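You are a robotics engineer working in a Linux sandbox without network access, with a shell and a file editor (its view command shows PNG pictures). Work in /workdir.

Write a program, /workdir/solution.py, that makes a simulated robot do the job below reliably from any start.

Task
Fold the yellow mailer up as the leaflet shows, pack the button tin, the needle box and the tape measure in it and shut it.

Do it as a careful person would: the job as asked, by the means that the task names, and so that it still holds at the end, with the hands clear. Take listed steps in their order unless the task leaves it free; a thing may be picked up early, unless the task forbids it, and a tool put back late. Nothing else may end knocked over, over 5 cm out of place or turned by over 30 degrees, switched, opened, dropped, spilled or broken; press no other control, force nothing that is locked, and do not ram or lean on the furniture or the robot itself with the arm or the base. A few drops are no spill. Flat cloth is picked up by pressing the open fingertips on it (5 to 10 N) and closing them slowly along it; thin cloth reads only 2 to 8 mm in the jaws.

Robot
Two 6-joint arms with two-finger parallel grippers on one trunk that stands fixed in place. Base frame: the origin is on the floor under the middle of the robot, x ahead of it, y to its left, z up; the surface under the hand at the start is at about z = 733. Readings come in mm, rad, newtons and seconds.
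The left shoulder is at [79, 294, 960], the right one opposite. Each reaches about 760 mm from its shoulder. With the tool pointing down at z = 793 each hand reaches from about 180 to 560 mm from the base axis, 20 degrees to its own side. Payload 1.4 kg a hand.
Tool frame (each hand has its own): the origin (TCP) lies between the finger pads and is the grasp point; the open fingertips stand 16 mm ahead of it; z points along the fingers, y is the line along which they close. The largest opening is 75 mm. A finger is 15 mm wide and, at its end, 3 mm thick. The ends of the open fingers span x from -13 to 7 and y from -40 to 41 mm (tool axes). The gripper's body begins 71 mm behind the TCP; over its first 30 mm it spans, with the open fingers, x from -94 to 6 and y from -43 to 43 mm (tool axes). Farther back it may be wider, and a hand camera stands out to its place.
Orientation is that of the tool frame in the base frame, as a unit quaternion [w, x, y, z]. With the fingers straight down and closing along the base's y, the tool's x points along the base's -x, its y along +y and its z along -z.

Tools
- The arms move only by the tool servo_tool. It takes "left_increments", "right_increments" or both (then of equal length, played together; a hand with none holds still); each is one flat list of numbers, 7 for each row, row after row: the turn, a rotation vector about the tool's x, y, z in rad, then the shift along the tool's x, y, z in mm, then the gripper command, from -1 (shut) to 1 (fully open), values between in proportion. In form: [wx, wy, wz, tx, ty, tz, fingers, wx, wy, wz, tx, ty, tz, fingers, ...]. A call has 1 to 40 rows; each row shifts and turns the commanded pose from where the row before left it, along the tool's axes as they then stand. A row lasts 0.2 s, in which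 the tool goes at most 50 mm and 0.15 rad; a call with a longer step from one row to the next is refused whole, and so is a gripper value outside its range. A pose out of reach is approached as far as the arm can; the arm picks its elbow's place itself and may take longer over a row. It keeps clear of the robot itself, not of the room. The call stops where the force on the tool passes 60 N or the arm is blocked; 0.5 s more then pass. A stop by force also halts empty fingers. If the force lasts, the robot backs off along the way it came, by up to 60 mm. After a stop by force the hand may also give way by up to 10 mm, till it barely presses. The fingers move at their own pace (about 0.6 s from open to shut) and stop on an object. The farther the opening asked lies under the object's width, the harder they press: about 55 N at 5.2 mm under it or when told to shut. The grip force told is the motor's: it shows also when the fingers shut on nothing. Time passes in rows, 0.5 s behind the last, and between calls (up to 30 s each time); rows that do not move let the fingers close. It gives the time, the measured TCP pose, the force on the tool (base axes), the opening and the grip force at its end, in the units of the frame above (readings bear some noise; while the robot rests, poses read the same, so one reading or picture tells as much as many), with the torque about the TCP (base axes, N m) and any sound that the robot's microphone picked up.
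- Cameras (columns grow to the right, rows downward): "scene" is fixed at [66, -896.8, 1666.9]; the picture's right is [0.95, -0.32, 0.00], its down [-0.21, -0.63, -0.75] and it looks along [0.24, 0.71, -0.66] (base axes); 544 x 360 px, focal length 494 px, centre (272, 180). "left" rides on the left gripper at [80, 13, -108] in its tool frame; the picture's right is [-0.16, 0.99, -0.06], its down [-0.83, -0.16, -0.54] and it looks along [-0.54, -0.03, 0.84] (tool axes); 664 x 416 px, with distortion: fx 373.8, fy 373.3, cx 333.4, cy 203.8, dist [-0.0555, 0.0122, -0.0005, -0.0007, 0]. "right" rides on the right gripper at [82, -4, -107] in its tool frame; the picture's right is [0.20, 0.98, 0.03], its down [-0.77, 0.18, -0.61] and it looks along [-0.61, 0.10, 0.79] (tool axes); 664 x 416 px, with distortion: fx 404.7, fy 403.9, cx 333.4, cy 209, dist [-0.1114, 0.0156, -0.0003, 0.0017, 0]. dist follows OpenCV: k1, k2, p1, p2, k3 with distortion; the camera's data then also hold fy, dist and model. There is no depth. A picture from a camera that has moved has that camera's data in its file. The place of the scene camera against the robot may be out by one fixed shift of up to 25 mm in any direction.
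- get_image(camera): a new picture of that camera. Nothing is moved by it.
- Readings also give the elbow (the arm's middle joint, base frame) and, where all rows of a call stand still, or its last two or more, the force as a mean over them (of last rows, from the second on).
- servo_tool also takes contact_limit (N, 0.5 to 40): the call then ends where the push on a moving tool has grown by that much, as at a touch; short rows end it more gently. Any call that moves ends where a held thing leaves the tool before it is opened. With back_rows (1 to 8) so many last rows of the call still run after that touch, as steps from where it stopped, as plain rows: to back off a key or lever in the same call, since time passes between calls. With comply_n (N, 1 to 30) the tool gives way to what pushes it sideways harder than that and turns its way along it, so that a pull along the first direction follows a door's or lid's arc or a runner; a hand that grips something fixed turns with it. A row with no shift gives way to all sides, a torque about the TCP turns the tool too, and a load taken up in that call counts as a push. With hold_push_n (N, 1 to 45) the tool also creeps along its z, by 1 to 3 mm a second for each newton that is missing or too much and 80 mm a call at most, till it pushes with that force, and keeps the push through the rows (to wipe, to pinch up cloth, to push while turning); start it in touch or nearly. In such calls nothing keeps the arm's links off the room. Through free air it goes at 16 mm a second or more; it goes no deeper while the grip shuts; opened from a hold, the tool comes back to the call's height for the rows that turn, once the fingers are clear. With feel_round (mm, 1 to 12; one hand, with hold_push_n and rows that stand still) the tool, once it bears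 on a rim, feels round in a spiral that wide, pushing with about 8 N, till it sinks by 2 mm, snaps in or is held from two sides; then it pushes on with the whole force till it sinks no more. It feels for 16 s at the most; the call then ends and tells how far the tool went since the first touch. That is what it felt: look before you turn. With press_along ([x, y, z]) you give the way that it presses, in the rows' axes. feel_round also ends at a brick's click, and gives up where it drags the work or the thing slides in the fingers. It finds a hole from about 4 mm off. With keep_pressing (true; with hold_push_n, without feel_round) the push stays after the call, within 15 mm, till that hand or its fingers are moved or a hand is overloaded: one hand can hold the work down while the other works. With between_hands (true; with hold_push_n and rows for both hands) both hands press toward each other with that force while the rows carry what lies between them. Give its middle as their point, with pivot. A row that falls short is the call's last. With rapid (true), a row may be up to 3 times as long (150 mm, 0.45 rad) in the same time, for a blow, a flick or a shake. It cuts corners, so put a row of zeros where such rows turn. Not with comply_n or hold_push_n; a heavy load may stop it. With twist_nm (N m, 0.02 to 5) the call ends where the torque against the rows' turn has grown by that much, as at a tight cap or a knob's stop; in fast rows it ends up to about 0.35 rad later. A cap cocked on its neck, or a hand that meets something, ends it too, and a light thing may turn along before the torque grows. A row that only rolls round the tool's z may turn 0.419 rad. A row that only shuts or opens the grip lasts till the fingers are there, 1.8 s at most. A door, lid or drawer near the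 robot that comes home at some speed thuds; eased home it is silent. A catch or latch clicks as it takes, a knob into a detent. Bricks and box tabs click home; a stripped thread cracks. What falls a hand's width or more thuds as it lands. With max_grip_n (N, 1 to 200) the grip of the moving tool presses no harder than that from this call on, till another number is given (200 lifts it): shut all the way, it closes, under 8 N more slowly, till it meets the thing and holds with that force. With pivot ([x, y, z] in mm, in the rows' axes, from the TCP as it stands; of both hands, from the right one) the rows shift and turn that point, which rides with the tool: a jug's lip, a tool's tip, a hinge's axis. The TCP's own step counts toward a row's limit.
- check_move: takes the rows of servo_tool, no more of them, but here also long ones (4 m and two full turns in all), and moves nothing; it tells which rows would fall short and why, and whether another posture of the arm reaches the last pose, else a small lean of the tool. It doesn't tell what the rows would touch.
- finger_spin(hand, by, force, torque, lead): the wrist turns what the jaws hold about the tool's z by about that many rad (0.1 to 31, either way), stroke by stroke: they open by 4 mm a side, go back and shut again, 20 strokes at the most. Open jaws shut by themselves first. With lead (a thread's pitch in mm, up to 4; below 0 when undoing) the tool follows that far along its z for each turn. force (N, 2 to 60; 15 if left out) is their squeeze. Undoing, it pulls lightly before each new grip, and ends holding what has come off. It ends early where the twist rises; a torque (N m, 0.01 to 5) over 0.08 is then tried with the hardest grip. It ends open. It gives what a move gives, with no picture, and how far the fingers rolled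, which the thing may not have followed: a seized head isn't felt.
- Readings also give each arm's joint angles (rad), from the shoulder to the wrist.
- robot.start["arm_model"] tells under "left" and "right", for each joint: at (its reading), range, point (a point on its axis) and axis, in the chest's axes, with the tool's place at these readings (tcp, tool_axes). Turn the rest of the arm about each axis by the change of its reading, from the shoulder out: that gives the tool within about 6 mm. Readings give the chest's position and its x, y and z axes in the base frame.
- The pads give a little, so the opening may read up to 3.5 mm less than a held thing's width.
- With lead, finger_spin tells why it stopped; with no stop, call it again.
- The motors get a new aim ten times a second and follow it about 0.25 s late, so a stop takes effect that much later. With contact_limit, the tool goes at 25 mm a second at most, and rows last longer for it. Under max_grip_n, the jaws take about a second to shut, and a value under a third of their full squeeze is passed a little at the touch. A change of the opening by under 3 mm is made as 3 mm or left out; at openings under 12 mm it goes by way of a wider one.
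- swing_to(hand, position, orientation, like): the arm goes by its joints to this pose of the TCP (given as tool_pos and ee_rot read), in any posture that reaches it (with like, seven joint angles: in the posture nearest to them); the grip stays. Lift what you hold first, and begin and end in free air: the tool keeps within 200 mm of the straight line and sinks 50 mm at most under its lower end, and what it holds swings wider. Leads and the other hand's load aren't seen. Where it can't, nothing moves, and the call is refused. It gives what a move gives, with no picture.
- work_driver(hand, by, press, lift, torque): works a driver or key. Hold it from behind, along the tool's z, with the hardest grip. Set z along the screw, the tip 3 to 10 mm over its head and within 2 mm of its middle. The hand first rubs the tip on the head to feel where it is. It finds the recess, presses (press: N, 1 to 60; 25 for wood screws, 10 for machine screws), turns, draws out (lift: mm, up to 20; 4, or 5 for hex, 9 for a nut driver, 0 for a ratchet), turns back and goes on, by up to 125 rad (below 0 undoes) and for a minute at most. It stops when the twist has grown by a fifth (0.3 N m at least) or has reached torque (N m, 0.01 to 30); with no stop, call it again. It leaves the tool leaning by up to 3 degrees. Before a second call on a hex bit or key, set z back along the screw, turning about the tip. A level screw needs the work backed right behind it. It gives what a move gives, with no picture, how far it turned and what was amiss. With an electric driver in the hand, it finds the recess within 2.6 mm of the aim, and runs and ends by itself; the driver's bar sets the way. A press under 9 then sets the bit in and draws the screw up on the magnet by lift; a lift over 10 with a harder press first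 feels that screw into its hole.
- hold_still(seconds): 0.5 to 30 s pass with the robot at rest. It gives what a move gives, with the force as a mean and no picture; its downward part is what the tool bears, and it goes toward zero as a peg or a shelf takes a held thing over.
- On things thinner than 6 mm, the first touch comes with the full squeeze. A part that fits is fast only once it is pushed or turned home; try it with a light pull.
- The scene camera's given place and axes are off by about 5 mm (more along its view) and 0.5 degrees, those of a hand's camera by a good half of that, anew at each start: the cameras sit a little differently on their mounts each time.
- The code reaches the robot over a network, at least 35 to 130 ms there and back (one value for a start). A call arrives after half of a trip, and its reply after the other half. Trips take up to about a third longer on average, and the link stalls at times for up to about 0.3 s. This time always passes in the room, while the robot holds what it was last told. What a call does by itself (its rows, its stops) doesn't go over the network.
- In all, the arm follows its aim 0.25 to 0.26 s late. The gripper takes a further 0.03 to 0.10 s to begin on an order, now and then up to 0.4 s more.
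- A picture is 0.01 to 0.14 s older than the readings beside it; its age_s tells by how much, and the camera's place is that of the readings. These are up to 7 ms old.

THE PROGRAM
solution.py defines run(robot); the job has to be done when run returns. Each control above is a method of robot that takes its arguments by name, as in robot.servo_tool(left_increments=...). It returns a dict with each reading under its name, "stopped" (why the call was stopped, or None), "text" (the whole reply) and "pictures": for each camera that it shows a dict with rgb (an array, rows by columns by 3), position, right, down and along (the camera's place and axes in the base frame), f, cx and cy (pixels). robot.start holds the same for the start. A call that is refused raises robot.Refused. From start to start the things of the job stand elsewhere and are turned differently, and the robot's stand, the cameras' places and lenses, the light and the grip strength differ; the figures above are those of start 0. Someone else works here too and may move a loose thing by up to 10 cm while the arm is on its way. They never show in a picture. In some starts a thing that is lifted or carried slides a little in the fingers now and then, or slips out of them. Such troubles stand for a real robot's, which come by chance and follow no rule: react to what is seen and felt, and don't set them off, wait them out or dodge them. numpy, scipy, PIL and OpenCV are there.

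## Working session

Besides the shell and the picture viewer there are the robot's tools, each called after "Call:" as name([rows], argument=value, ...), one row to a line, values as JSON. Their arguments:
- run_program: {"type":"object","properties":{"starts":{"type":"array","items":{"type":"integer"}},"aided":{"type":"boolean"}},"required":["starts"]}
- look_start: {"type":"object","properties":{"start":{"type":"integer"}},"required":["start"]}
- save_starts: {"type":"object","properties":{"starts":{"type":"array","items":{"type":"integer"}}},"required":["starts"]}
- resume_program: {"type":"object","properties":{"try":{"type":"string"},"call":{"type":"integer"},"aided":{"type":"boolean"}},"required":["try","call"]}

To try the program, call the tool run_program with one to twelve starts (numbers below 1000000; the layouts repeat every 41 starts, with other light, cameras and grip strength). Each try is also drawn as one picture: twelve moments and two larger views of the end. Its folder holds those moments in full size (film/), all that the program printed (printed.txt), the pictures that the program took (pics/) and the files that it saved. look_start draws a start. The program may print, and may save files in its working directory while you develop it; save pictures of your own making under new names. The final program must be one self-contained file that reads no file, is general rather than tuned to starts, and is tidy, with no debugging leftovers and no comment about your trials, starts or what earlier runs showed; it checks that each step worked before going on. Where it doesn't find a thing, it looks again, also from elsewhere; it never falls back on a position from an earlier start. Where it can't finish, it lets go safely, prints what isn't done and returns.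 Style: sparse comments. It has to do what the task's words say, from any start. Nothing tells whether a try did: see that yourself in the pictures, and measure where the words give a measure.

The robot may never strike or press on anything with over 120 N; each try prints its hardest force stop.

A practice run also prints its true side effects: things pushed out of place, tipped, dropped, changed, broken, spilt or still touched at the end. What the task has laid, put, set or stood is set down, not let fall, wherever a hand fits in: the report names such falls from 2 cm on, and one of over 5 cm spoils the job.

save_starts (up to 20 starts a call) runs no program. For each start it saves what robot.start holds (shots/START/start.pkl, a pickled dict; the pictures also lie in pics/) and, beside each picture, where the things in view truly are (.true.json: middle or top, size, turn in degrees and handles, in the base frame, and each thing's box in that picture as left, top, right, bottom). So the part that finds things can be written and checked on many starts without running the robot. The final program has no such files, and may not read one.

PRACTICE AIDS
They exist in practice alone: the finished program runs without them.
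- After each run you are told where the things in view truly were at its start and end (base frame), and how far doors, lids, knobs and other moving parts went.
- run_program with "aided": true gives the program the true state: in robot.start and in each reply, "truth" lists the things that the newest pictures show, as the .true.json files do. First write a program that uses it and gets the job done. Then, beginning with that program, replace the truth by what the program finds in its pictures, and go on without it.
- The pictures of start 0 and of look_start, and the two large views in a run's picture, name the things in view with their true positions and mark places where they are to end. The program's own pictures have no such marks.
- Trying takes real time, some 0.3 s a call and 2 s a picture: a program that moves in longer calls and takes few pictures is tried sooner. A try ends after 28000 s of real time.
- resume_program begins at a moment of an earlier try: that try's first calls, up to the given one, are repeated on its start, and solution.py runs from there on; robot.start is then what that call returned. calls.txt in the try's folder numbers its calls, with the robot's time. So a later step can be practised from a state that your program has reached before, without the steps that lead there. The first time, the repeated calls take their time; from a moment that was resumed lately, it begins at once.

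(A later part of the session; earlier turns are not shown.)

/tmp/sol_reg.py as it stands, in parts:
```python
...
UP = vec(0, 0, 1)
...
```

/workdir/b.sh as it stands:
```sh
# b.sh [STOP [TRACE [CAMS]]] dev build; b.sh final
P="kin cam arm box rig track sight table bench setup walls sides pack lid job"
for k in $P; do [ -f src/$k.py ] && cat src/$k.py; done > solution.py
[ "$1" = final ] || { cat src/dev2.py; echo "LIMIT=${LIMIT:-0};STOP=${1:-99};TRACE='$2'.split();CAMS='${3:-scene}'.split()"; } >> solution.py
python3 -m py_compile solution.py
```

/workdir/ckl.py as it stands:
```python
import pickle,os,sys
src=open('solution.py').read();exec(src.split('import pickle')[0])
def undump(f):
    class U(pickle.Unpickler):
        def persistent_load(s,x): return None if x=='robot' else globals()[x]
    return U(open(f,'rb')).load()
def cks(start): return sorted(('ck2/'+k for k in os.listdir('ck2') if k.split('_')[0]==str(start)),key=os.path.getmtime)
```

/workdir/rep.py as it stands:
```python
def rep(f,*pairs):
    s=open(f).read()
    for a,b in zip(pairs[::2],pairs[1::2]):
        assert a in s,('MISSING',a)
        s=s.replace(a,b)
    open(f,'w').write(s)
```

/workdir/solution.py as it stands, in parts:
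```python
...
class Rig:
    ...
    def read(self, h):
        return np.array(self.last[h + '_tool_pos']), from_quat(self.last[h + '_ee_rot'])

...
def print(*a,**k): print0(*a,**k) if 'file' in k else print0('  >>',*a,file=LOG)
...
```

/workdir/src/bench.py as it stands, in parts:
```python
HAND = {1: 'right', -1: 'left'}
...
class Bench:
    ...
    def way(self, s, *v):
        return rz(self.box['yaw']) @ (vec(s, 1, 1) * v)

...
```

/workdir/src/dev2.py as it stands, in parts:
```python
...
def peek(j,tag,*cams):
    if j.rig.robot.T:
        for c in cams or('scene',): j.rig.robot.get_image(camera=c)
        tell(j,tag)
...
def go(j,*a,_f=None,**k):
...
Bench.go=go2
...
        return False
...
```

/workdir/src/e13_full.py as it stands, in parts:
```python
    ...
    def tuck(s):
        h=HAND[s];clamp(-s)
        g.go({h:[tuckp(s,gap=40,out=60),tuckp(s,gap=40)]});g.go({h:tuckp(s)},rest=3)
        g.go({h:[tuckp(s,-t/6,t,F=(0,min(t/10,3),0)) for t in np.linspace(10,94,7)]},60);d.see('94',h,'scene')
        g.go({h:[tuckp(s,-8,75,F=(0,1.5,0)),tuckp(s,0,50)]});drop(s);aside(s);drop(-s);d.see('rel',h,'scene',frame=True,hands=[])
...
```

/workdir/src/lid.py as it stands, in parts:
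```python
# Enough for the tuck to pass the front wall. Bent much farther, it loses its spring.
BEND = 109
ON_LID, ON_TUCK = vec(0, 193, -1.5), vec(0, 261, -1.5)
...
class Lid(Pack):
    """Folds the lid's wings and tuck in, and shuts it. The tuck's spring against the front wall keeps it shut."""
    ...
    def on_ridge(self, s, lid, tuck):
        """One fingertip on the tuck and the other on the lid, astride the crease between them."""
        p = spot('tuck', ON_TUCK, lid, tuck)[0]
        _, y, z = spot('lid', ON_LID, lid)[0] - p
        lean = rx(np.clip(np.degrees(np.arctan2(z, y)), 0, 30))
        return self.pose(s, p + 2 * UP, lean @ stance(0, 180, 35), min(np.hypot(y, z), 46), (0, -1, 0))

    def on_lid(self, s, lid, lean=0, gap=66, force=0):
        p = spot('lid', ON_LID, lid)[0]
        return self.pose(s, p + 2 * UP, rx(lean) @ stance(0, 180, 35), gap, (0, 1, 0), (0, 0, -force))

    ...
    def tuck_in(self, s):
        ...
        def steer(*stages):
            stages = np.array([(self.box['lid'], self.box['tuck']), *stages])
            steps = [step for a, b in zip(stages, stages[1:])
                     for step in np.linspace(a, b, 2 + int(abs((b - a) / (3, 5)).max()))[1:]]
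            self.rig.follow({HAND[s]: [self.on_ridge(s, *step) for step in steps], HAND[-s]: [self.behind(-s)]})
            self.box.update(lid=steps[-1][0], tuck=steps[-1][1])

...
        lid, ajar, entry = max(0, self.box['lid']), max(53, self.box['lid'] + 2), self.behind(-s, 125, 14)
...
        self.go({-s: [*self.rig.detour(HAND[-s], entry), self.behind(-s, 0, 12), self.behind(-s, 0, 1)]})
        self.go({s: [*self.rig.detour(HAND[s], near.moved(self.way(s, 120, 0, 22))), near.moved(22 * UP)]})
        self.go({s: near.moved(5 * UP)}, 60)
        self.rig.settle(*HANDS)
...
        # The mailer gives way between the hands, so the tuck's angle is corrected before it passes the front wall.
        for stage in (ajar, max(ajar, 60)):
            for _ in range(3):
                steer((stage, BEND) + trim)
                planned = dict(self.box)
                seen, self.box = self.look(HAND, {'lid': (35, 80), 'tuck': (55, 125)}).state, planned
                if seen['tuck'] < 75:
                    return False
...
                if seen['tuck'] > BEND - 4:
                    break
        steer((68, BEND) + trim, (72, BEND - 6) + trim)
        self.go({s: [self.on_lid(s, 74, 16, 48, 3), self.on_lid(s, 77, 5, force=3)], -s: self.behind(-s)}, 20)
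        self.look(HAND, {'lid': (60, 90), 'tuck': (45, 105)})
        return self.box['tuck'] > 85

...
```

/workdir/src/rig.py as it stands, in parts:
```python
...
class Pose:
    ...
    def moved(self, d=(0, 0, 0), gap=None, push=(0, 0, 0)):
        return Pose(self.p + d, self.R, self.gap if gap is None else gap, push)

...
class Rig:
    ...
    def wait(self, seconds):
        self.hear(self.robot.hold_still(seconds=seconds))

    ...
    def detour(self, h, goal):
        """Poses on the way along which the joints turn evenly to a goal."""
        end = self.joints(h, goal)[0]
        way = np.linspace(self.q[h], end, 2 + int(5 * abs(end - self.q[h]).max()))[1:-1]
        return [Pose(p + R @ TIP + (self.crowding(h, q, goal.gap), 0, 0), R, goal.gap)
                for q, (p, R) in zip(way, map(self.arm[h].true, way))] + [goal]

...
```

```bash
cd /workdir; python3 - <<'E'
from rep import rep
rep('src/lid.py','''                trim += np.clip((stage + 4 - seen['lid'], 0.8 * (BEND - seen['tuck'])), (-8, -3), (0, 7))
''','''                miss = np.clip((stage + 4 - seen['lid'], 0.8 * (BEND - seen['tuck'])), (-8, -4), (0, 7))
                trim = np.clip(trim + miss, (-12, -4), 13)
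''','BEND = 110','BEND = 109')
open('src/dev2.py','a').write('''tuck0,behind0=Lid.tuck_in,Lid.behind
def tuck_in(j,s):
    j.nt=getattr(j,'nt',0)+1
    if 'miss' in TRACE and j.nt==1:
        j.go({s:[*j.rig.detour(HAND[s],j.on_ridge(s,0,58).moved(j.way(s,120,0,22))),j.on_ridge(s,0,58).moved(22*UP)]})
        j.go({s:[j.on_ridge(s,*a) for a in((0,58),(15,78),(40,80),(55,75),(66,65))]+[j.on_lid(s,74,16,48,3),j.on_lid(s,78,5,force=3)]},50);j.rig.wait(10);peek(j,'forced')
        return False
    return tuck0(j,s)
Lid.tuck_in=tuck_in
Lid.behind=lambda j,s,x=0,off=0:behind0(j,s,x,off+7*('miss' in TRACE))
''')
E
LIMIT=300 sh b.sh 99 'follow miss'
```

```text
(no output)
```

Call:
resume_program(try="163_start111", call=797, aided=true)

```text
start 111: the program ran to its end; ended at 1433 s after 164 calls; force stops 0; side effects: none; picture: runs/166_start111/film.png
truly, at the start (base frame, mm): yellow mailer middle [432.0, 101.0, 732.0], turned -110.0 degrees; button tin middle [416.0, 367.0, 742.0], turned 147.0 degrees; yellow mailer inside top [436.0, 100.0, 733.0], turned -110.0 degrees; needle box middle [629.0, 323.0, 740.0], turned -43.0 degrees; tape measure middle [568.0, -173.0, 740.0], turned 109.0 degrees; yellow mailer right front ear middle [312.0, 16.0, 732.0], turned to -0.0 degrees (shut 90.0, open 0.0); yellow mailer right inner wall middle [369.0, -75.0, 732.0], turned to 0.0 degrees (shut 90.0, open 0.0); yellow mailer right wall top middle [380.0, -47.0, 732.0], turned to 0.0 degrees (shut 90.0, open 0.0); yellow mailer right outer wall middle [390.0, -18.0, 732.0], turned to -0.0 degrees (shut 90.0, open 0.0); yellow mailer left front ear middle [393.0, 243.0, 732.0], turned to -0.0 degrees (shut 90.0, open 0.0); yellow mailer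 front wall middle [351.0, 130.0, 732.0], turned to 0.0 degrees (shut 90.0, open 0.0); yellow mailer right back ear middle [472.0, -42.0, 732.0], turned to 0.0 degrees (shut 90.0, open 0.0); yellow mailer left outer wall middle [475.0, 220.0, 732.0], turned to -0.0 degrees (shut 90.0, open 0.0); yellow mailer left wall top middle [485.0, 249.0, 732.0], turned to 0.0 degrees (shut 90.0, open 0.0); yellow mailer left inner wall middle [496.0, 277.0, 732.0], turned to 0.0 degrees (shut 90.0, open 0.0); yellow mailer back wall middle [514.0, 72.0, 732.0], turned to -0.0 degrees (shut 90.0, open 0.0)
truly, at the end (base frame, mm): yellow mailer middle [404.0, 6.0, 732.0], turned -86.0 degrees; yellow mailer right wall top middle [410.0, -89.0, 787.0], turned to 92.5 degrees (shut 90.0, open 0.0); yellow mailer left wall top middle [398.0, 101.0, 787.0], turned to 92.9 degrees (shut 90.0, open 0.0); yellow mailer right outer wall middle [410.0, -93.0, 760.0], turned to 89.5 degrees (shut 90.0, open 0.0); yellow mailer left outer wall middle [397.0, 104.0, 760.0], turned to 89.5 degrees (shut 90.0, open 0.0); yellow mailer right lid wing middle [409.0, -81.0, 765.0], turned to 89.6 degrees (shut 90.0, open 0.0); yellow mailer left lid wing middle [398.0, 93.0, 765.0], turned to 88.9 degrees (shut 90.0, open 0.0); yellow mailer right inner wall middle [410.0, -86.0, 760.0], turned to 86.7 degrees (shut 90.0, open 0.0); yellow mailer left inner wall middle [398.0, 97.0, 760.0], turned to 86.3 degrees (shut 90.0, open 0.0); yellow mailer lid middle [405.0, 6.0, 785.0], turned to 91.5 degrees (shut 90.0, open 0.0); yellow mailer front wall middle [345.0, 2.0, 759.0], turned to 89.6 degrees (shut 90.0, open 0.0); yellow mailer tuck flap middle [348.0, 2.0, 758.0], turned to 88.0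 degrees (shut 90.0, open 0.0); yellow mailer back wall middle [462.0, 9.0, 760.0], turned to 90.8 degrees (shut 90.0, open 0.0)
truly, parts that move: yellow mailer right front ear turns from 90 (shut) to 0 (open) degrees: -0 at the start, -0 to -0 on the way, -0 at the end; yellow mailer right inner wall turns from 90 (shut) to 0 (open) degrees: 0 at the start, 0 to 86.7 on the way, 86.7 at the end; yellow mailer right wall top turns from 90 (shut) to 0 (open) degrees: 0 at the start, 0 to 92.6 on the way, 92.5 at the end; yellow mailer right outer wall turns from 90 (shut) to 0 (open) degrees: -0 at the start, -0 to 89.5 on the way, 89.5 at the end; yellow mailer left front ear turns from 90 (shut) to 0 (open) degrees: -0 at the start, -0 to 89.5 on the way, 89.5 at the end; yellow mailer front wall turns from 90 (shut) to 0 (open) degrees: 0 at the start, 0 to 90.4 on the way, 89.6 at the end; yellow mailer right back ear turns from 90 (shut) to 0 (open) degrees: 0 at the start, 0 to 89.5 on the way, 89.5 at the end; yellow mailer left outer wall turns from 90 (shut) to 0 (open) degrees: -0 at the start, -0 to 89.5 on the way, 89.5 at the end
```

```bash
cd /workdir; cat runs/166_start111/log.txt | cut -c1-170
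```

```text
resumed /workdir/ck2/111_347.6_202.6_941.3_343.3_-194.7_940.3_1232.8.pkl [ 347.6  202.5  941.1  343.3 -194.6  940.1 1232.8]
 805 1237s look_round 1759 0.80: lid=~-2 tuck=58~57 box(396,7,-87) err(1,0,-1)
 809 1263s forced: b=91 lid=77 box(396,7,-87) err(1,0,-1) r e(-1,0,0) P(0,0,-3) g66
 820 1278s look_round 1744 0.85: lid=47~46 tuck=58~59 box(394,7,-87) err(2,0,0)
    830 e(2,-2,-1)P(0,0,0) e(-1,-1,-2)P(0,0,0) L52 T61 r(30,-3)(397,4,-87,0)
    833 e(0,-1,0)P(-1,1,0) e(0,0,0)P(0,0,0) L57 T63 r(24,-1)(401,6,-87,0)
    836 e(-2,-1,2)P(-1,1,-1) e(0,0,1)P(0,0,0) L58 T63 r(20,0)(403,6,-87,0)
    839 e(0,-1,0)P(0,2,-1) e(1,1,1)P(0,0,0) L60 T65 r(17,1)(405,6,-87,0)
    842 e(2,-2,-1)P(0,2,-2) e(1,1,0)P(0,-1,0) L64 T66 r(10,2)(405,6,-87,0)
    845 e(1,-5,-1)P(-1,3,-2) e(1,2,0)P(0,-1,0) L66 T66 r(7,2)(405,6,-87,0)
    848 e(0,-4,-2)P(-1,4,-3) e(-1,3,1)P(-1,-2,0) L66 T67 r(7,4)(407,7,-87,0)
    851 e(0,-3,-1)P(-1,5,-2) e(-1,4,3)P(0,-3,0) L66 T70 r(7,4)(407,7,-87,0)
    854 e(-1,-2,0)P(-1,6,-3) e(-1,4,2)P(0,-3,-1) L65 T73 r(7,4)(407,8,-87,0)
    857 e(-1,-2,0)P(-1,7,-3) e(-1,4,2)P(1,-4,-1) L65 T73 r(7,4)(407,8,-87,0)
 861 1316s tuck_in 143 0.81: lid=65~64 tuck=76~77 box(404,9,-87) err(0,-2,0) r e(-1,-1,0) P(0,7,-3) g43 l e(-1,4,2) P(1,-5,-2) g0
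    863 e(-1,-2,0)P(-1,7,-3) e(-1,4,2)P(1,-5,-2) L62 T81 r(7,5)(407,8,-87,0)
    866 e(-1,-3,1)P(-1,8,-3) e(-2,6,2)P(2,-6,-2) L59 T87 r(4,5)(407,8,-87,1)
    869 e(-1,-2,1)P(-1,9,-4) e(-2,6,3)P(3,-8,-3) L58 T93 r(7,5)(407,8,-87,0)
    872 e(-1,-2,-1)P(-1,9,-5) e(-2,6,3)P(5,-9,-4) L58 T96 r(8,6)(407,7,-87,0)
 875 1329s tuck_in 118 0.80: lid=58~57 tuck=96~96 box(405,10,-87) err(1,1,0) r e(-1,-2,0) P(0,9,-5) g38 l e(-2,6,3) P(4,-9,-4) g0
    878 e(-1,-5,-1)P(0,10,-5) e(-2,6,3)P(5,-9,-4) L59 T100 r(8,5)(407,7,-87,0)
    881 e(-1,-4,0)P(0,10,-5) e(-2,7,3)P(5,-9,-4) L59 T100 r(7,6)(407,7,-87,1)
    884 e(-1,-4,1)P(0,10,-5) e(-2,6,3)P(5,-9,-4) L59 T100 r(7,6)(407,7,-87,1)
 887 1342s tuck_in 132 0.75: lid=59~58 tuck=100~101 box(403,9,-86) err(-2,0,0) r e(-1,-4,0) P(0,10,-5) g36 l e(-2,7,3) P(5,-9,-4) g0
    890 e(0,-4,-2)P(0,10,-5) e(-2,6,3)P(5,-8,-4) L63 T103 r(9,6)(407,7,-87,0)
    893 e(0,-5,-3)P(0,10,-4) e(-2,6,3)P(6,-8,-4) L65 T103 r(10,6)(407,7,-87,0)
    896 e(0,-3,1)P(1,10,-3) e(-2,6,2)P(6,-8,-4) L63 T105 r(10,6)(407,7,-87,0)
 900 1351s tuck_in 141 0.80: lid=63~62 tuck=106~100 box(408,9,-86) err(3,-1,0) r e(-1,-3,0) P(1,10,-4) g36 l e(-1,6,3) P(5,-9,-4) g0
    902 e(0,-3,0)P(0,10,-4) e(-2,6,3)P(6,-8,-4) L63 T106 r(10,5)(407,7,-87,0)
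    905 e(0,-3,1)P(0,10,-5) e(-2,6,3)P(6,-8,-4) L63 T106 r(10,6)(407,7,-87,0)
    908 e(0,-3,0)P(-1,10,-5) e(-2,6,3)P(6,-9,-4) L64 T106 r(10,6)(407,7,-87,0)
 911 1362s tuck_in 160 0.81: lid=64~63 tuck=106~98 box(406,9,-86) err(1,-1,0) r e(0,-3,0) P(0,10,-5) g36 l e(-1,6,3) P(5,-9,-4) g0
    914 e(0,-3,0)P(-1,10,-5) e(-2,6,3)P(5,-9,-4) L64 T106 r(10,6)(407,7,-87,0)
    917 e(0,-3,0)P(-1,9,-6) e(-2,6,3)P(5,-9,-4) L64 T106 r(10,6)(407,7,-87,0)
 921 1373s tuck_in 137 0.74: lid=64~62 tuck=106~99 box(410,7,-86) err(5,-2,1) r e(0,-3,0) P(-1,9,-6) g36 l e(-1,6,3) P(5,-9,-4) g0
    923 e(0,-4,-3)P(-1,9,-6) e(-2,6,3)P(5,-9,-4) L68 T106 r(10,6)(407,7,-87,0)
    926 e(1,-3,-3)P(-1,10,-4) e(-2,6,3)P(5,-9,-4) L72 T106 r(11,6)(407,6,-86,0)
    929 e(2,0,-3)P(0,10,-3) e(-1,6,3)P(5,-9,-4) L75 T104 r(13,6)(406,5,-86,0)
    932 e(2,0,-3)P(0,9,-2) e(-1,5,2)P(5,-9,-4) L75 T104 r(13,6)(406,5,-86,0)
    935 e(2,0,-3)P(0,8,0) e(-1,5,3)P(5,-9,-4) L75 T104 r(13,6)(406,5,-86,0)
 939 1391s tuck_in 210 0.93: lid=77~78 tuck=99~105 box(401,8,-86) err(-1,-1,-1) r e(6,8,-1) P(0,0,-3) g66
 952 1415s look_round 1880 0.82: lid=92~87 tuck=88~87 LW=89 box(402,8,-86) err(1,-1,-1)
 956 1424s lid_is_down 500 0.83: lid=92~90 tuck=88~75 box(401,11,-86) err(-1,3,-1)
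 961 1432s shut: box(401,11,-86) err(-1,3,-1)
CK 18 shut 1 call 961
real 366s
```

```bash
cd /workdir; python3 - <<'E'
from rep import rep
rep('src/lid.py','''        steer((min(lid + 15, ajar), 78), (np.clip(lid + 28, 40, ajar), 88), (ajar, BEND))
''','''        # The lid goes ahead till its spring bears the push; else the fingertip slides up the tuck.
        steer((np.clip(1.05 * lid + 15, 15, 72), 78), (np.clip(lid + 15, 40, 66), 88), (ajar, BEND))
'''.replace('np.clip(1.05 * lid + 15, 15, 72)','min(1.05 * lid + 15, 72)'))
E
LIMIT=300 sh b.sh 99 'follow miss'
```

```text
(no output)
```

Call:
resume_program(try="163_start111", call=797, aided=true)

```text
start 111: the program ran to its end; ended at 1408 s after 152 calls; force stops 0; side effects: none; picture: runs/167_start111/film.png
truly, at the start (base frame, mm): yellow mailer middle [432.0, 101.0, 732.0], turned -110.0 degrees; button tin middle [416.0, 367.0, 742.0], turned 147.0 degrees; yellow mailer inside top [436.0, 100.0, 733.0], turned -110.0 degrees; needle box middle [629.0, 323.0, 740.0], turned -43.0 degrees; tape measure middle [568.0, -173.0, 740.0], turned 109.0 degrees; yellow mailer right front ear middle [312.0, 16.0, 732.0], turned to -0.0 degrees (shut 90.0, open 0.0); yellow mailer right inner wall middle [369.0, -75.0, 732.0], turned to 0.0 degrees (shut 90.0, open 0.0); yellow mailer right wall top middle [380.0, -47.0, 732.0], turned to 0.0 degrees (shut 90.0, open 0.0); yellow mailer right outer wall middle [390.0, -18.0, 732.0], turned to -0.0 degrees (shut 90.0, open 0.0); yellow mailer left front ear middle [393.0, 243.0, 732.0], turned to -0.0 degrees (shut 90.0, open 0.0); yellow mailer front wall middle [351.0, 130.0, 732.0], turned to 0.0 degrees (shut 90.0, open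 0.0); yellow mailer right back ear middle [472.0, -42.0, 732.0], turned to 0.0 degrees (shut 90.0, open 0.0); yellow mailer left outer wall middle [475.0, 220.0, 732.0], turned to -0.0 degrees (shut 90.0, open 0.0); yellow mailer left wall top middle [485.0, 249.0, 732.0], turned to 0.0 degrees (shut 90.0, open 0.0); yellow mailer left inner wall middle [496.0, 277.0, 732.0], turned to 0.0 degrees (shut 90.0, open 0.0); yellow mailer back wall middle [514.0, 72.0, 732.0], turned to -0.0 degrees (shut 90.0, open 0.0)
truly, at the end (base frame, mm): yellow mailer middle [397.0, 2.0, 732.0], turned -87.0 degrees; yellow mailer left wall top middle [391.0, 97.0, 787.0], turned to 92.9 degrees (shut 90.0, open 0.0); yellow mailer right wall top middle [403.0, -93.0, 787.0], turned to 92.5 degrees (shut 90.0, open 0.0); yellow mailer left outer wall middle [391.0, 101.0, 760.0], turned to 89.5 degrees (shut 90.0, open 0.0); yellow mailer right outer wall middle [403.0, -96.0, 760.0], turned to 89.5 degrees (shut 90.0, open 0.0); yellow mailer left lid wing middle [391.0, 90.0, 765.0], turned to 88.9 degrees (shut 90.0, open 0.0); yellow mailer right lid wing middle [402.0, -85.0, 765.0], turned to 89.6 degrees (shut 90.0, open 0.0); yellow mailer left inner wall middle [391.0, 94.0, 760.0], turned to 86.3 degrees (shut 90.0, open 0.0); yellow mailer right inner wall middle [402.0, -89.0, 760.0], turned to 86.7 degrees (shut 90.0, open 0.0); yellow mailer lid middle [397.0, 2.0, 785.0], turned to 91.1 degrees (shut 90.0, open 0.0); yellow mailer front wall middle [338.0, -1.0, 759.0], turned to 89.2 degrees (shut 90.0, open 0.0); yellow mailer tuck flap middle [341.0, -1.0, 758.0], turned to 88.4 degrees (shut 90.0, open 0.0); yellow mailer back wall middle [455.0, 6.0, 760.0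], turned to 91.2 degrees (shut 90.0, open 0.0)
truly, parts that move: yellow mailer right front ear turns from 90 (shut) to 0 (open) degrees: -0 at the start, -0 to -0 on the way, -0 at the end; yellow mailer right inner wall turns from 90 (shut) to 0 (open) degrees: 0 at the start, 0 to 86.7 on the way, 86.7 at the end; yellow mailer right wall top turns from 90 (shut) to 0 (open) degrees: 0 at the start, 0 to 92.6 on the way, 92.5 at the end; yellow mailer right outer wall turns from 90 (shut) to 0 (open) degrees: -0 at the start, -0 to 89.5 on the way, 89.5 at the end; yellow mailer left front ear turns from 90 (shut) to 0 (open) degrees: -0 at the start, -0 to 89.5 on the way, 89.5 at the end; yellow mailer front wall turns from 90 (shut) to 0 (open) degrees: 0 at the start, 0 to 90.4 on the way, 89.2 at the end; yellow mailer right back ear turns from 90 (shut) to 0 (open) degrees: 0 at the start, 0 to 89.5 on the way, 89.5 at the end; yellow mailer left outer wall turns from 90 (shut) to 0 (open) degrees: -0 at the start, -0 to 89.5 on the way, 89.5 at the end
```

```bash
cd /workdir; tail -n +3 runs/167_start111/log.txt | cut -c1-150
```

```text
 809 1262s forced: b=91 lid=77 box(396,7,-87) err(1,0,-1) r e(-2,0,0) P(0,0,-3) g66
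 820 1277s look_round 1741 0.84: lid=47~46 tuck=58~59 box(394,7,-87) err(1,0,0)
    830 e(2,-3,-2)P(0,0,0) e(-1,-1,0)P(0,0,0) L53 T61 r(32,-3)(395,4,-87,0)
    833 e(-2,0,0)P(-1,1,0) e(1,-1,-1)P(1,0,0) L60 T62 r(25,-2)(398,6,-87,0)
    836 e(-1,-1,1)P(0,1,-1) e(-1,1,-1)P(0,0,0) L67 T62 r(23,-1)(399,6,-87,0)
    839 e(0,-1,-1)P(0,1,-1) e(0,0,0)P(0,0,0) L67 T63 r(21,1)(402,6,-87,0)
    842 e(0,-1,2)P(0,1,-1) e(1,2,1)P(0,0,0) L65 T64 r(18,2)(405,6,-87,0)
    845 e(0,-4,0)P(-1,3,-3) e(0,3,2)P(-1,0,0) L64 T68 r(17,4)(406,6,-87,0)
    848 e(-1,-3,0)P(-2,4,-4) e(-1,2,0)P(-1,-1,0) L64 T70 r(8,4)(406,6,-87,0)
    851 e(-1,-4,0)P(-1,5,-5) e(-1,2,0)P(-1,-2,0) L64 T70 r(9,4)(406,6,-87,0)
    854 e(0,-2,-1)P(-1,6,-5) e(-1,3,0)P(0,-3,0) L64 T74 r(8,4)(407,6,-86,0)
    857 e(0,-2,-1)P(-1,6,-5) e(-2,3,0)P(0,-3,0) L64 T74 r(8,4)(406,6,-86,0)
    860 e(0,-1,-1)P(-1,7,-5) e(-2,4,1)P(1,-4,-1) L64 T77 r(8,5)(407,5,-86,0)
 864 1316s tuck_in 151 0.84: lid=64~65 tuck=78~79 box(403,8,-85) err(-2,0,0) r e(0,-1,-1) P(-1,7,-5) g43 l e(-2,4,1) P(1,-5,-1) g0
    866 e(0,-5,-8)P(-1,7,-5) e(-2,4,1)P(2,-5,-1) L65 T82 r(10,5)(407,5,-86,0)
    869 e(1,-3,1)P(0,7,-3) e(-3,5,1)P(3,-6,-2) L56 T90 r(8,5)(407,5,-86,0)
    872 e(0,-2,0)P(-1,8,-4) e(-3,6,2)P(4,-7,-2) L56 T95 r(10,5)(407,5,-86,0)
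    875 e(1,-2,0)P(-1,9,-5) e(-1,6,1)P(6,-9,-3) L56 T100 r(10,5)(406,5,-86,0)
 878 1325s tuck_in 134 0.79: lid=56~58 tuck=100~101 box(401,5,-86) err(-3,-2,-1) r e(1,-2,0) P(-1,9,-5) g38 l e(-1,6,1) P(6,-9,-3) g0
    881 e(1,-4,-1)P(-1,9,-5) e(-1,5,1)P(6,-9,-3) L56 T108 r(11,5)(406,4,-86,0)
    884 e(1,-2,-1)P(-2,10,-5) e(-1,5,1)P(6,-9,-3) L56 T114 r(12,5)(405,4,-86,0)
    887 e(1,-2,-1)P(-2,10,-5) e(-1,5,1)P(5,-10,-2) L56 T115 r(12,5)(405,4,-86,0)
 890 1334s tuck_in 116 0.69: lid=56~53 tuck=115~125 box(402,8,-86) err(-1,2,-1) r e(1,-2,-1) P(-1,10,-5) g36 l e(0,5,1) P(4,-10,-2) g0
    893 e(1,0,-1)P(-2,9,-5) e(0,4,2)P(5,-10,-2) L59 T122 r(13,4)(404,5,-86,0)
    896 e(0,0,-2)P(-2,9,-5) e(-1,3,1)P(4,-10,-2) L62 T122 r(14,4)(404,5,-86,0)
    899 e(0,1,-1)P(-2,8,-3) e(-1,3,1)P(4,-10,-3) L61 T120 r(14,3)(403,5,-87,0)
 903 1346s tuck_in 109 0.77: lid=60~60 tuck=120~101 box(401,8,-87) err(1,0,0) r e(-1,0,2) P(-1,8,-3) g39 l e(0,1,1) P(4,-10,-3) g0
    905 e(-1,-2,2)P(-2,8,-3) e(0,1,1)P(5,-10,-3) L60 T123 r(14,1)(402,5,-87,0)
    908 e(-1,-2,2)P(-2,9,-5) e(0,1,1)P(5,-10,-3) L60 T123 r(14,1)(402,5,-87,0)
    911 e(-1,-2,1)P(-3,9,-6) e(0,1,1)P(5,-10,-3) L60 T123 r(14,2)(402,5,-87,0)
 914 1354s tuck_in 122 0.64: lid=60~61 tuck=123~128 box(399,7,-87) err(-1,0,0) r e(-1,-2,1) P(-2,9,-6) g36 l e(0,1,1) P(4,-10,-3) g0
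    917 e(0,-3,-3)P(-2,9,-5) e(0,1,1)P(5,-9,-3) L67 T123 r(15,1)(401,4,-87,0)
    920 e(0,0,0)P(-2,9,-4) e(1,0,1)P(5,-9,-3) L70 T122 r(15,1)(401,4,-87,0)
    923 e(0,1,-1)P(-2,9,-4) e(1,0,1)P(4,-9,-4) L72 T121 r(16,0)(401,4,-87,0)
 927 1368s tuck_in 202 0.89: lid=75~76 tuck=101~105 box(395,6,-86) err(0,-1,0) r e(2,9,-1) P(0,0,-3) g66
 940 1392s look_round 1786 0.80: lid=91~87 tuck=88~87 LW=89 box(396,5,-86) err(1,0,0)
 944 1400s lid_is_down 452 0.79: lid=91~89 tuck=88~75 box(395,8,-86) err(0,3,0)
 949 1407s shut: box(395,8,-86) err(0,3,0)
CK 18 shut 1 call 949
real 294s
```

```bash
cd /workdir; sh b.sh final; awk 'length>128' solution.py | wc -l; (timeout 200 python3 c6.py 1 | tr '\n' ' ' > o1.txt &  timeout 200 python3 c6.py 12 | tr '\n' ' ' > o2.txt; wait); cut -c1-1500 o1.txt; echo; cut -c1-900 o2.txt; echo; python3 - <<'E'
import ast,builtins
src=open('solution.py').read();t=ast.parse(src)
names={n.id for n in ast.walk(t) if isinstance(n,ast.Name) and isinstance(n.ctx,ast.Store)}|{a.arg for a in ast.walk(t) if isinstance(a,ast.arg)}|{n.name for n in ast.walk(t) if isinstance(n,(ast.FunctionDef,ast.ClassDef,ast.ExceptHandler))}|{(a.asname or a.name) for a in ast.walk(t) if isinstance(a,ast.alias)}
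print({n.id for n in ast.walk(t) if isinstance(n,ast.Name)}-names-set(dir(builtins)))
E
sed -n '/def tuck_in/,/def press_lid/p' solution.py; rm -rf keep/src5; cp -r src keep/src5; cp solution.py keep/final3.py
```

```text
0
16 36 382 2 (65, 'tape measure', array([ 765., -194.]), 0) (65, 'tape measure', array([ 783., -246.]), 0) 

16 35 603 0 

set()
    def tuck_in(self, s):
        """This hand bends the tuck in and lowers the lid, while the other backs the mailer."""
        def steer(*stages):
            stages = np.array([(self.box['lid'], self.box['tuck']), *stages])
            steps = [step for a, b in zip(stages, stages[1:])
                     for step in np.linspace(a, b, 2 + int(abs((b - a) / (3, 5)).max()))[1:]]
            self.rig.follow({HAND[s]: [self.on_ridge(s, *step) for step in steps], HAND[-s]: [self.behind(-s)]})
            self.box.update(lid=steps[-1][0], tuck=steps[-1][1])

        self.box['tuck'] = np.clip(self.box['tuck'], 54, 66)
        lid, ajar, entry = max(0, self.box['lid']), max(53, self.box['lid'] + 2), self.behind(-s, 125, 14)
        near, trim = self.on_ridge(s, lid, self.box['tuck']), np.zeros(2)
        self.go({-s: [*self.rig.detour(HAND[-s], entry), self.behind(-s, 0, 12), self.behind(-s, 0, 1)]})
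        self.go({s: [*self.rig.detour(HAND[s], near.moved(self.way(s, 120, 0, 22))), near.moved(22 * UP)]})
        self.go({s: near.moved(5 * UP)}, 60)
        self.rig.settle(*HANDS)
        # The lid goes ahead till its spring bears the push; else the fingertip slides up the tuck.
        steer((min(1.05 * lid + 15, 72), 78), (np.clip(lid + 15, 40, 66), 88), (ajar, BEND))
        # The mailer gives way between the hands, so the tuck's angle is corrected before it passes the front wall.
        for stage in (ajar, max(ajar, 60)):
            for _ in range(3):
                steer((stage, BEND) + trim)
                planned = dict(self.box)
                seen, self.box = self.look(HAND, {'lid': (35, 80), 'tuck': (55, 125)}).state, planned
                if seen['tuck'] < 75:
                    return False
                miss = np.clip((stage + 4 - seen['lid'], 0.8 * (BEND - seen['tuck'])), (-8, -4), (0, 7))
                trim = np.clip(trim + miss, (-12, -4), 13)
                if seen['tuck'] > BEND - 4:
                    break
        steer((68, BEND) + trim, (72, BEND - 6) + trim)
        self.go({s: [self.on_lid(s, 74, 16, 48, 3), self.on_lid(s, 77, 5, force=3)], -s: self.behind(-s)}, 20)
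        self.look(HAND, {'lid': (60, 90), 'tuck': (45, 105)})
        return self.box['tuck'] > 85

    def press_lid(self, s):
```

Call:
run_program(starts=[118,119,120,121,122,123,124,125,126,127,128,129])

```text
start 118: the program ran to its end; ended at 1443 s after 903 calls; force stops 0; side effects: none; picture: runs/168_start118/film.png
truly, at the start (base frame, mm): yellow mailer middle [458.0, -207.0, 722.0], turned 29.0 degrees; button tin middle [533.0, 255.0, 732.0], turned 49.0 degrees; yellow mailer inside top [456.0, -203.0, 724.0], turned 29.0 degrees; needle box middle [483.0, -454.0, 731.0], turned 42.0 degrees; tape measure middle [387.0, 173.0, 731.0], turned -127.0 degrees; yellow mailer tuck flap middle [337.0, 15.0, 722.0], turned to -0.0 degrees (shut 90.0, open 0.0); yellow mailer left wall top middle [320.0, -282.0, 722.0], turned to 0.0 degrees (shut 90.0, open 0.0); yellow mailer left outer wall middle [347.0, -267.0, 722.0], turned to -0.0 degrees (shut 90.0, open 0.0); yellow mailer left inner wall middle [293.0, -296.0, 722.0], turned to 0.0 degrees (shut 90.0, open 0.0); yellow mailer left front ear middle [392.0, -340.0, 722.0], turned to -0.0 degrees (shut 90.0, open 0.0); yellow mailer lid middle [376.0, -56.0, 722.0], turned to -0.0 degrees (shut 90.0, open 0.0); yellow mailer left lid wing middle [281.0, -106.0, 722.0], turned to 0.0 degrees (shut 90.0, open 0.0); yellow mailer left back ear middle [311.0, -190.0, 722.0], turned to 0.0 degrees (shut 90.0, open 0.0); yellow mailer front wall middle [499.0, -283.0, 722.0], turned to 0.0 degrees (shut 90.0, open 0.0); yellow mailer right lid wing middle [469.0, -4.0, 722.0], turned to 0.0 degrees (shut 90.0, open 0.0); yellow mailer back wall middle [417.0, -131.0,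 722.0], turned to -0.0 degrees (shut 90.0, open 0.0)
truly, at the end (base frame, mm): yellow mailer middle [389.0, 16.0, 722.0], turned -87.0 degrees; yellow mailer left wall top middle [384.0, 111.0, 777.0], turned to 93.6 degrees (shut 90.0, open 0.0); yellow mailer right wall top middle [395.0, -79.0, 777.0], turned to 92.5 degrees (shut 90.0, open 0.0); yellow mailer left lid wing middle [383.0, 103.0, 757.0], turned to 88.8 degrees (shut 90.0, open 0.0); yellow mailer left outer wall middle [383.0, 114.0, 750.0], turned to 89.5 degrees (shut 90.0, open 0.0); yellow mailer right lid wing middle [393.0, -71.0, 757.0], turned to 88.8 degrees (shut 90.0, open 0.0); yellow mailer right outer wall middle [395.0, -82.0, 750.0], turned to 89.5 degrees (shut 90.0, open 0.0); yellow mailer left inner wall middle [384.0, 107.0, 750.0], turned to 85.7 degrees (shut 90.0, open 0.0); yellow mailer lid middle [390.0, 16.0, 777.0], turned to 88.9 degrees (shut 90.0, open 0.0); yellow mailer tuck flap middle [333.0, 13.0, 753.0], turned to 90.7 degrees (shut 90.0, open 0.0); yellow mailer front wall middle [330.0, 13.0, 750.0], turned to 89.2 degrees (shut 90.0, open 0.0); yellow mailer back wall middle [447.0, 19.0, 750.0], turned to 91.1 degrees (shut 90.0, open 0.0)
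truly, parts that move: yellow mailer tuck flap turns from 90 (shut) to 0 (open) degrees: -0 at the start, -0.4 to 122.2 on the way, 90.7 at the end; yellow mailer left wall top turns from 90 (shut) to 0 (open) degrees: 0 at the start, 0 to 99.6 on the way, 93.6 at the end; yellow mailer left outer wall turns from 90 (shut) to 0 (open) degrees: -0 at the start, -0 to 90.5 on the way, 89.5 at the end; yellow mailer left inner wall turns from 90 (shut) to 0 (open) degrees: 0 at the start, 0 to 108.8 on the way, 85.7 at the end; yellow mailer left front ear turns from 90 (shut) to 0 (open) degrees: -0 at the start, -25.2 to 156.3 on the way, 89.5 at the end; yellow mailer lid turns from 90 (shut) to 0 (open) degrees: -0 at the start, -2.5 to 91.1 on the way, 88.9 at the end; yellow mailer left lid wing turns from 90 (shut) to 0 (open) degrees: 0 at the start, -1.3 to 147.9 on the way, 88.8 at the end; yellow mailer left back ear turns from 90 (shut) to 0 (open) degrees: 0 at the start, 0 to 146.9 on the way, 89.5 at the end
the mailer is folded, packed and shut

start 119: the program ran to its end; ended at 1453 s after 894 calls; force stops 1, the hardest at 60 N; side effects: none; picture: runs/168_start119/film.png
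truly, at the start (base frame, mm): yellow mailer middle [350.0, -85.0, 741.0], turned -92.0 degrees; button tin middle [355.0, 258.0, 751.0], turned 73.0 degrees; yellow mailer inside top [354.0, -86.0, 742.0], turned -92.0 degrees; needle box middle [380.0, -393.0, 750.0], turned -5.0 degrees; tape measure middle [513.0, 229.0, 748.0], turned -30.0 degrees; yellow mailer left inner wall middle [356.0, 102.0, 741.0], turned to 0.0 degrees (shut 90.0, open 0.0); yellow mailer right outer wall middle [346.0, -211.0, 741.0], turned to -0.0 degrees (shut 90.0, open 0.0); yellow mailer left wall top middle [355.0, 71.0, 741.0], turned to 0.0 degrees (shut 90.0, open 0.0); yellow mailer left outer wall middle [354.0, 41.0, 741.0], turned to -0.0 degrees (shut 90.0, open 0.0); yellow mailer right wall top middle [345.0, -242.0, 741.0], turned to 0.0 degrees (shut 90.0, open 0.0); yellow mailer right back ear middle [431.0, -209.0, 741.0], turned to 0.0 degrees (shut 90.0, open 0.0); yellow mailer left front ear middle [268.0, 38.0, 741.0], turned to -0.0 degrees (shut 90.0, open 0.0); yellow mailer back wall middle [436.0, -88.0, 741.0], turned to -0.0 degrees (shut 90.0, open 0.0); yellow mailer right front ear middle [261.0, -203.0, 741.0], turned to -0.0 degrees (shut 90.0, open 0.0); yellow mailer right inner wall middle [344.0, -272.0, 741.0], turned to 0.0 degrees (shut 90.0, open 0.0); yellow mailer front wall middle [264.0, -83.0, 741.0], turned to 0.0 degrees (shut 90.0, open 0.0)
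truly, at the end (base frame, mm): yellow mailer middle [408.0, -3.0, 741.0], turned -88.0 degrees; yellow mailer left wall top middle [405.0, 92.0, 796.0], turned to 93.8 degrees (shut 90.0, open 0.0); yellow mailer right wall top middle [411.0, -98.0, 796.0], turned to 92.3 degrees (shut 90.0, open 0.0); yellow mailer left outer wall middle [405.0, 96.0, 769.0], turned to 89.5 degrees (shut 90.0, open 0.0); yellow mailer left lid wing middle [405.0, 85.0, 773.0], turned to 88.9 degrees (shut 90.0, open 0.0); yellow mailer left inner wall middle [405.0, 89.0, 768.0], turned to 85.5 degrees (shut 90.0, open 0.0); yellow mailer right outer wall middle [411.0, -101.0, 769.0], turned to 89.5 degrees (shut 90.0, open 0.0); yellow mailer right lid wing middle [411.0, -90.0, 773.0], turned to 88.9 degrees (shut 90.0, open 0.0); yellow mailer right inner wall middle [411.0, -94.0, 769.0], turned to 87.0 degrees (shut 90.0, open 0.0); yellow mailer lid middle [409.0, -3.0, 793.0], turned to 90.9 degrees (shut 90.0, open 0.0); yellow mailer front wall middle [349.0, -5.0, 768.0], turned to 89.1 degrees (shut 90.0, open 0.0); yellow mailer tuck flap middle [352.0, -4.0, 767.0], turned to 88.6 degrees (shut 90.0, open 0.0); yellow mailer back wall middle [467.0, -1.0, 768.0], turned to 91.4 degrees (shut 90.0, open 0.0); leaflet middle [738.0, -145.0, 872.0], turned -90.0 degrees
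truly, parts that move: yellow mailer left inner wall turns from 90 (shut) to 0 (open) degrees: 0 at the start, 0 to 107.6 on the way, 85.5 at the end; yellow mailer right outer wall turns from 90 (shut) to 0 (open) degrees: -0 at the start, -0 to 90.8 on the way, 89.5 at the end; yellow mailer left wall top turns from 90 (shut) to 0 (open) degrees: 0 at the start, 0 to 99.5 on the way, 93.8 at the end; yellow mailer left outer wall turns from 90 (shut) to 0 (open) degrees: -0 at the start, -0 to 90.5 on the way, 89.5 at the end; yellow mailer right wall top turns from 90 (shut) to 0 (open) degrees: 0 at the start, 0 to 99.5 on the way, 92.3 at the end; yellow mailer right back ear turns from 90 (shut) to 0 (open) degrees: 0 at the start, 0 to 152.2 on the way, 89.5 at the end; yellow mailer left front ear turns from 90 (shut) to 0 (open) degrees: -0 at the start, -27.3 to 156.6 on the way, 89.5 at the end; yellow mailer back wall turns from 90 (shut) to 0 (open) degrees: -0 at the start, -0 to 91.4 on the way, 91.4 at the end
trouble: a move was cut short: stopped in row 2 (right hand): the force on the tool passed its limit at 60 N (the readings are from after the stop); the commanded pose is now the measured one
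the mailer is folded, packed and shut

start 120: the program ran to its end; ended at 1502 s after 957 calls; force stops 0; side effects: mk needles broken; picture: runs/168_start120/film.png
truly, at the start (base frame, mm): yellow mailer middle [373.0, -48.0, 729.0], turned -87.0 degrees; button tin middle [579.0, 210.0, 740.0], turned 8.0 degrees; yellow mailer inside top [377.0, -48.0, 731.0], turned -87.0 degrees; needle box middle [559.0, 324.0, 737.0], turned -50.0 degrees; tape measure middle [541.0, -204.0, 737.0], turned 99.0 degrees; yellow mailer front wall middle [287.0, -52.0, 729.0], turned to 0.0 degrees (shut 90.0, open 0.0); yellow mailer right front ear middle [293.0, -173.0, 729.0], turned to -0.0 degrees (shut 90.0, open 0.0); yellow mailer right outer wall middle [379.0, -174.0, 729.0], turned to -0.0 degrees (shut 90.0, open 0.0); yellow mailer right wall top middle [380.0, -205.0, 729.0], turned to 0.0 degrees (shut 90.0, open 0.0); yellow mailer back wall middle [460.0, -44.0, 729.0], turned to -0.0 degrees (shut 90.0, open 0.0); yellow mailer right back ear middle [464.0, -165.0, 729.0], turned to 0.0 degrees (shut 90.0, open 0.0); yellow mailer right inner wall middle [381.0, -235.0, 729.0], turned to 0.0 degrees (shut 90.0, open 0.0); yellow mailer left front ear middle [283.0, 69.0, 729.0], turned to -0.0 degrees (shut 90.0, open 0.0); yellow mailer left outer wall middle [368.0, 78.0, 729.0], turned to -0.0 degrees (shut 90.0, open 0.0); yellow mailer left wall top middle [366.0, 108.0, 729.0], turned to 0.0 degrees (shut 90.0, open 0.0); yellow mailer left back ear middle [453.0, 76.0, 729.0], turned to 0.0 degrees (shut 90.0, open 0.0)
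truly, at the end (base frame, mm): yellow mailer middle [422.0, -5.0, 729.0], turned -86.0 degrees; yellow mailer left wall top middle [416.0, 90.0, 784.0], turned to 94.5 degrees (shut 90.0, open 0.0); yellow mailer right wall top middle [428.0, -100.0, 784.0], turned to 93.2 degrees (shut 90.0, open 0.0); yellow mailer left outer wall middle [416.0, 93.0, 757.0], turned to 89.5 degrees (shut 90.0, open 0.0); yellow mailer left lid wing middle [416.0, 82.0, 762.0], turned to 88.9 degrees (shut 90.0, open 0.0); yellow mailer right outer wall middle [428.0, -103.0, 757.0], turned to 89.5 degrees (shut 90.0, open 0.0); yellow mailer right lid wing middle [427.0, -92.0, 762.0], turned to 88.9 degrees (shut 90.0, open 0.0); yellow mailer left inner wall middle [416.0, 86.0, 757.0], turned to 84.8 degrees (shut 90.0, open 0.0); yellow mailer right inner wall middle [427.0, -96.0, 757.0], turned to 86.0 degrees (shut 90.0, open 0.0); yellow mailer lid middle [422.0, -5.0, 782.0], turned to 90.9 degrees (shut 90.0, open 0.0); yellow mailer front wall middle [362.0, -9.0, 757.0], turned to 89.1 degrees (shut 90.0, open 0.0); yellow mailer tuck flap middle [365.0, -9.0, 756.0], turned to 88.6 degrees (shut 90.0, open 0.0); yellow mailer back wall middle [480.0, -2.0, 757.0], turned to 91.4 degrees (shut 90.0, open 0.0)
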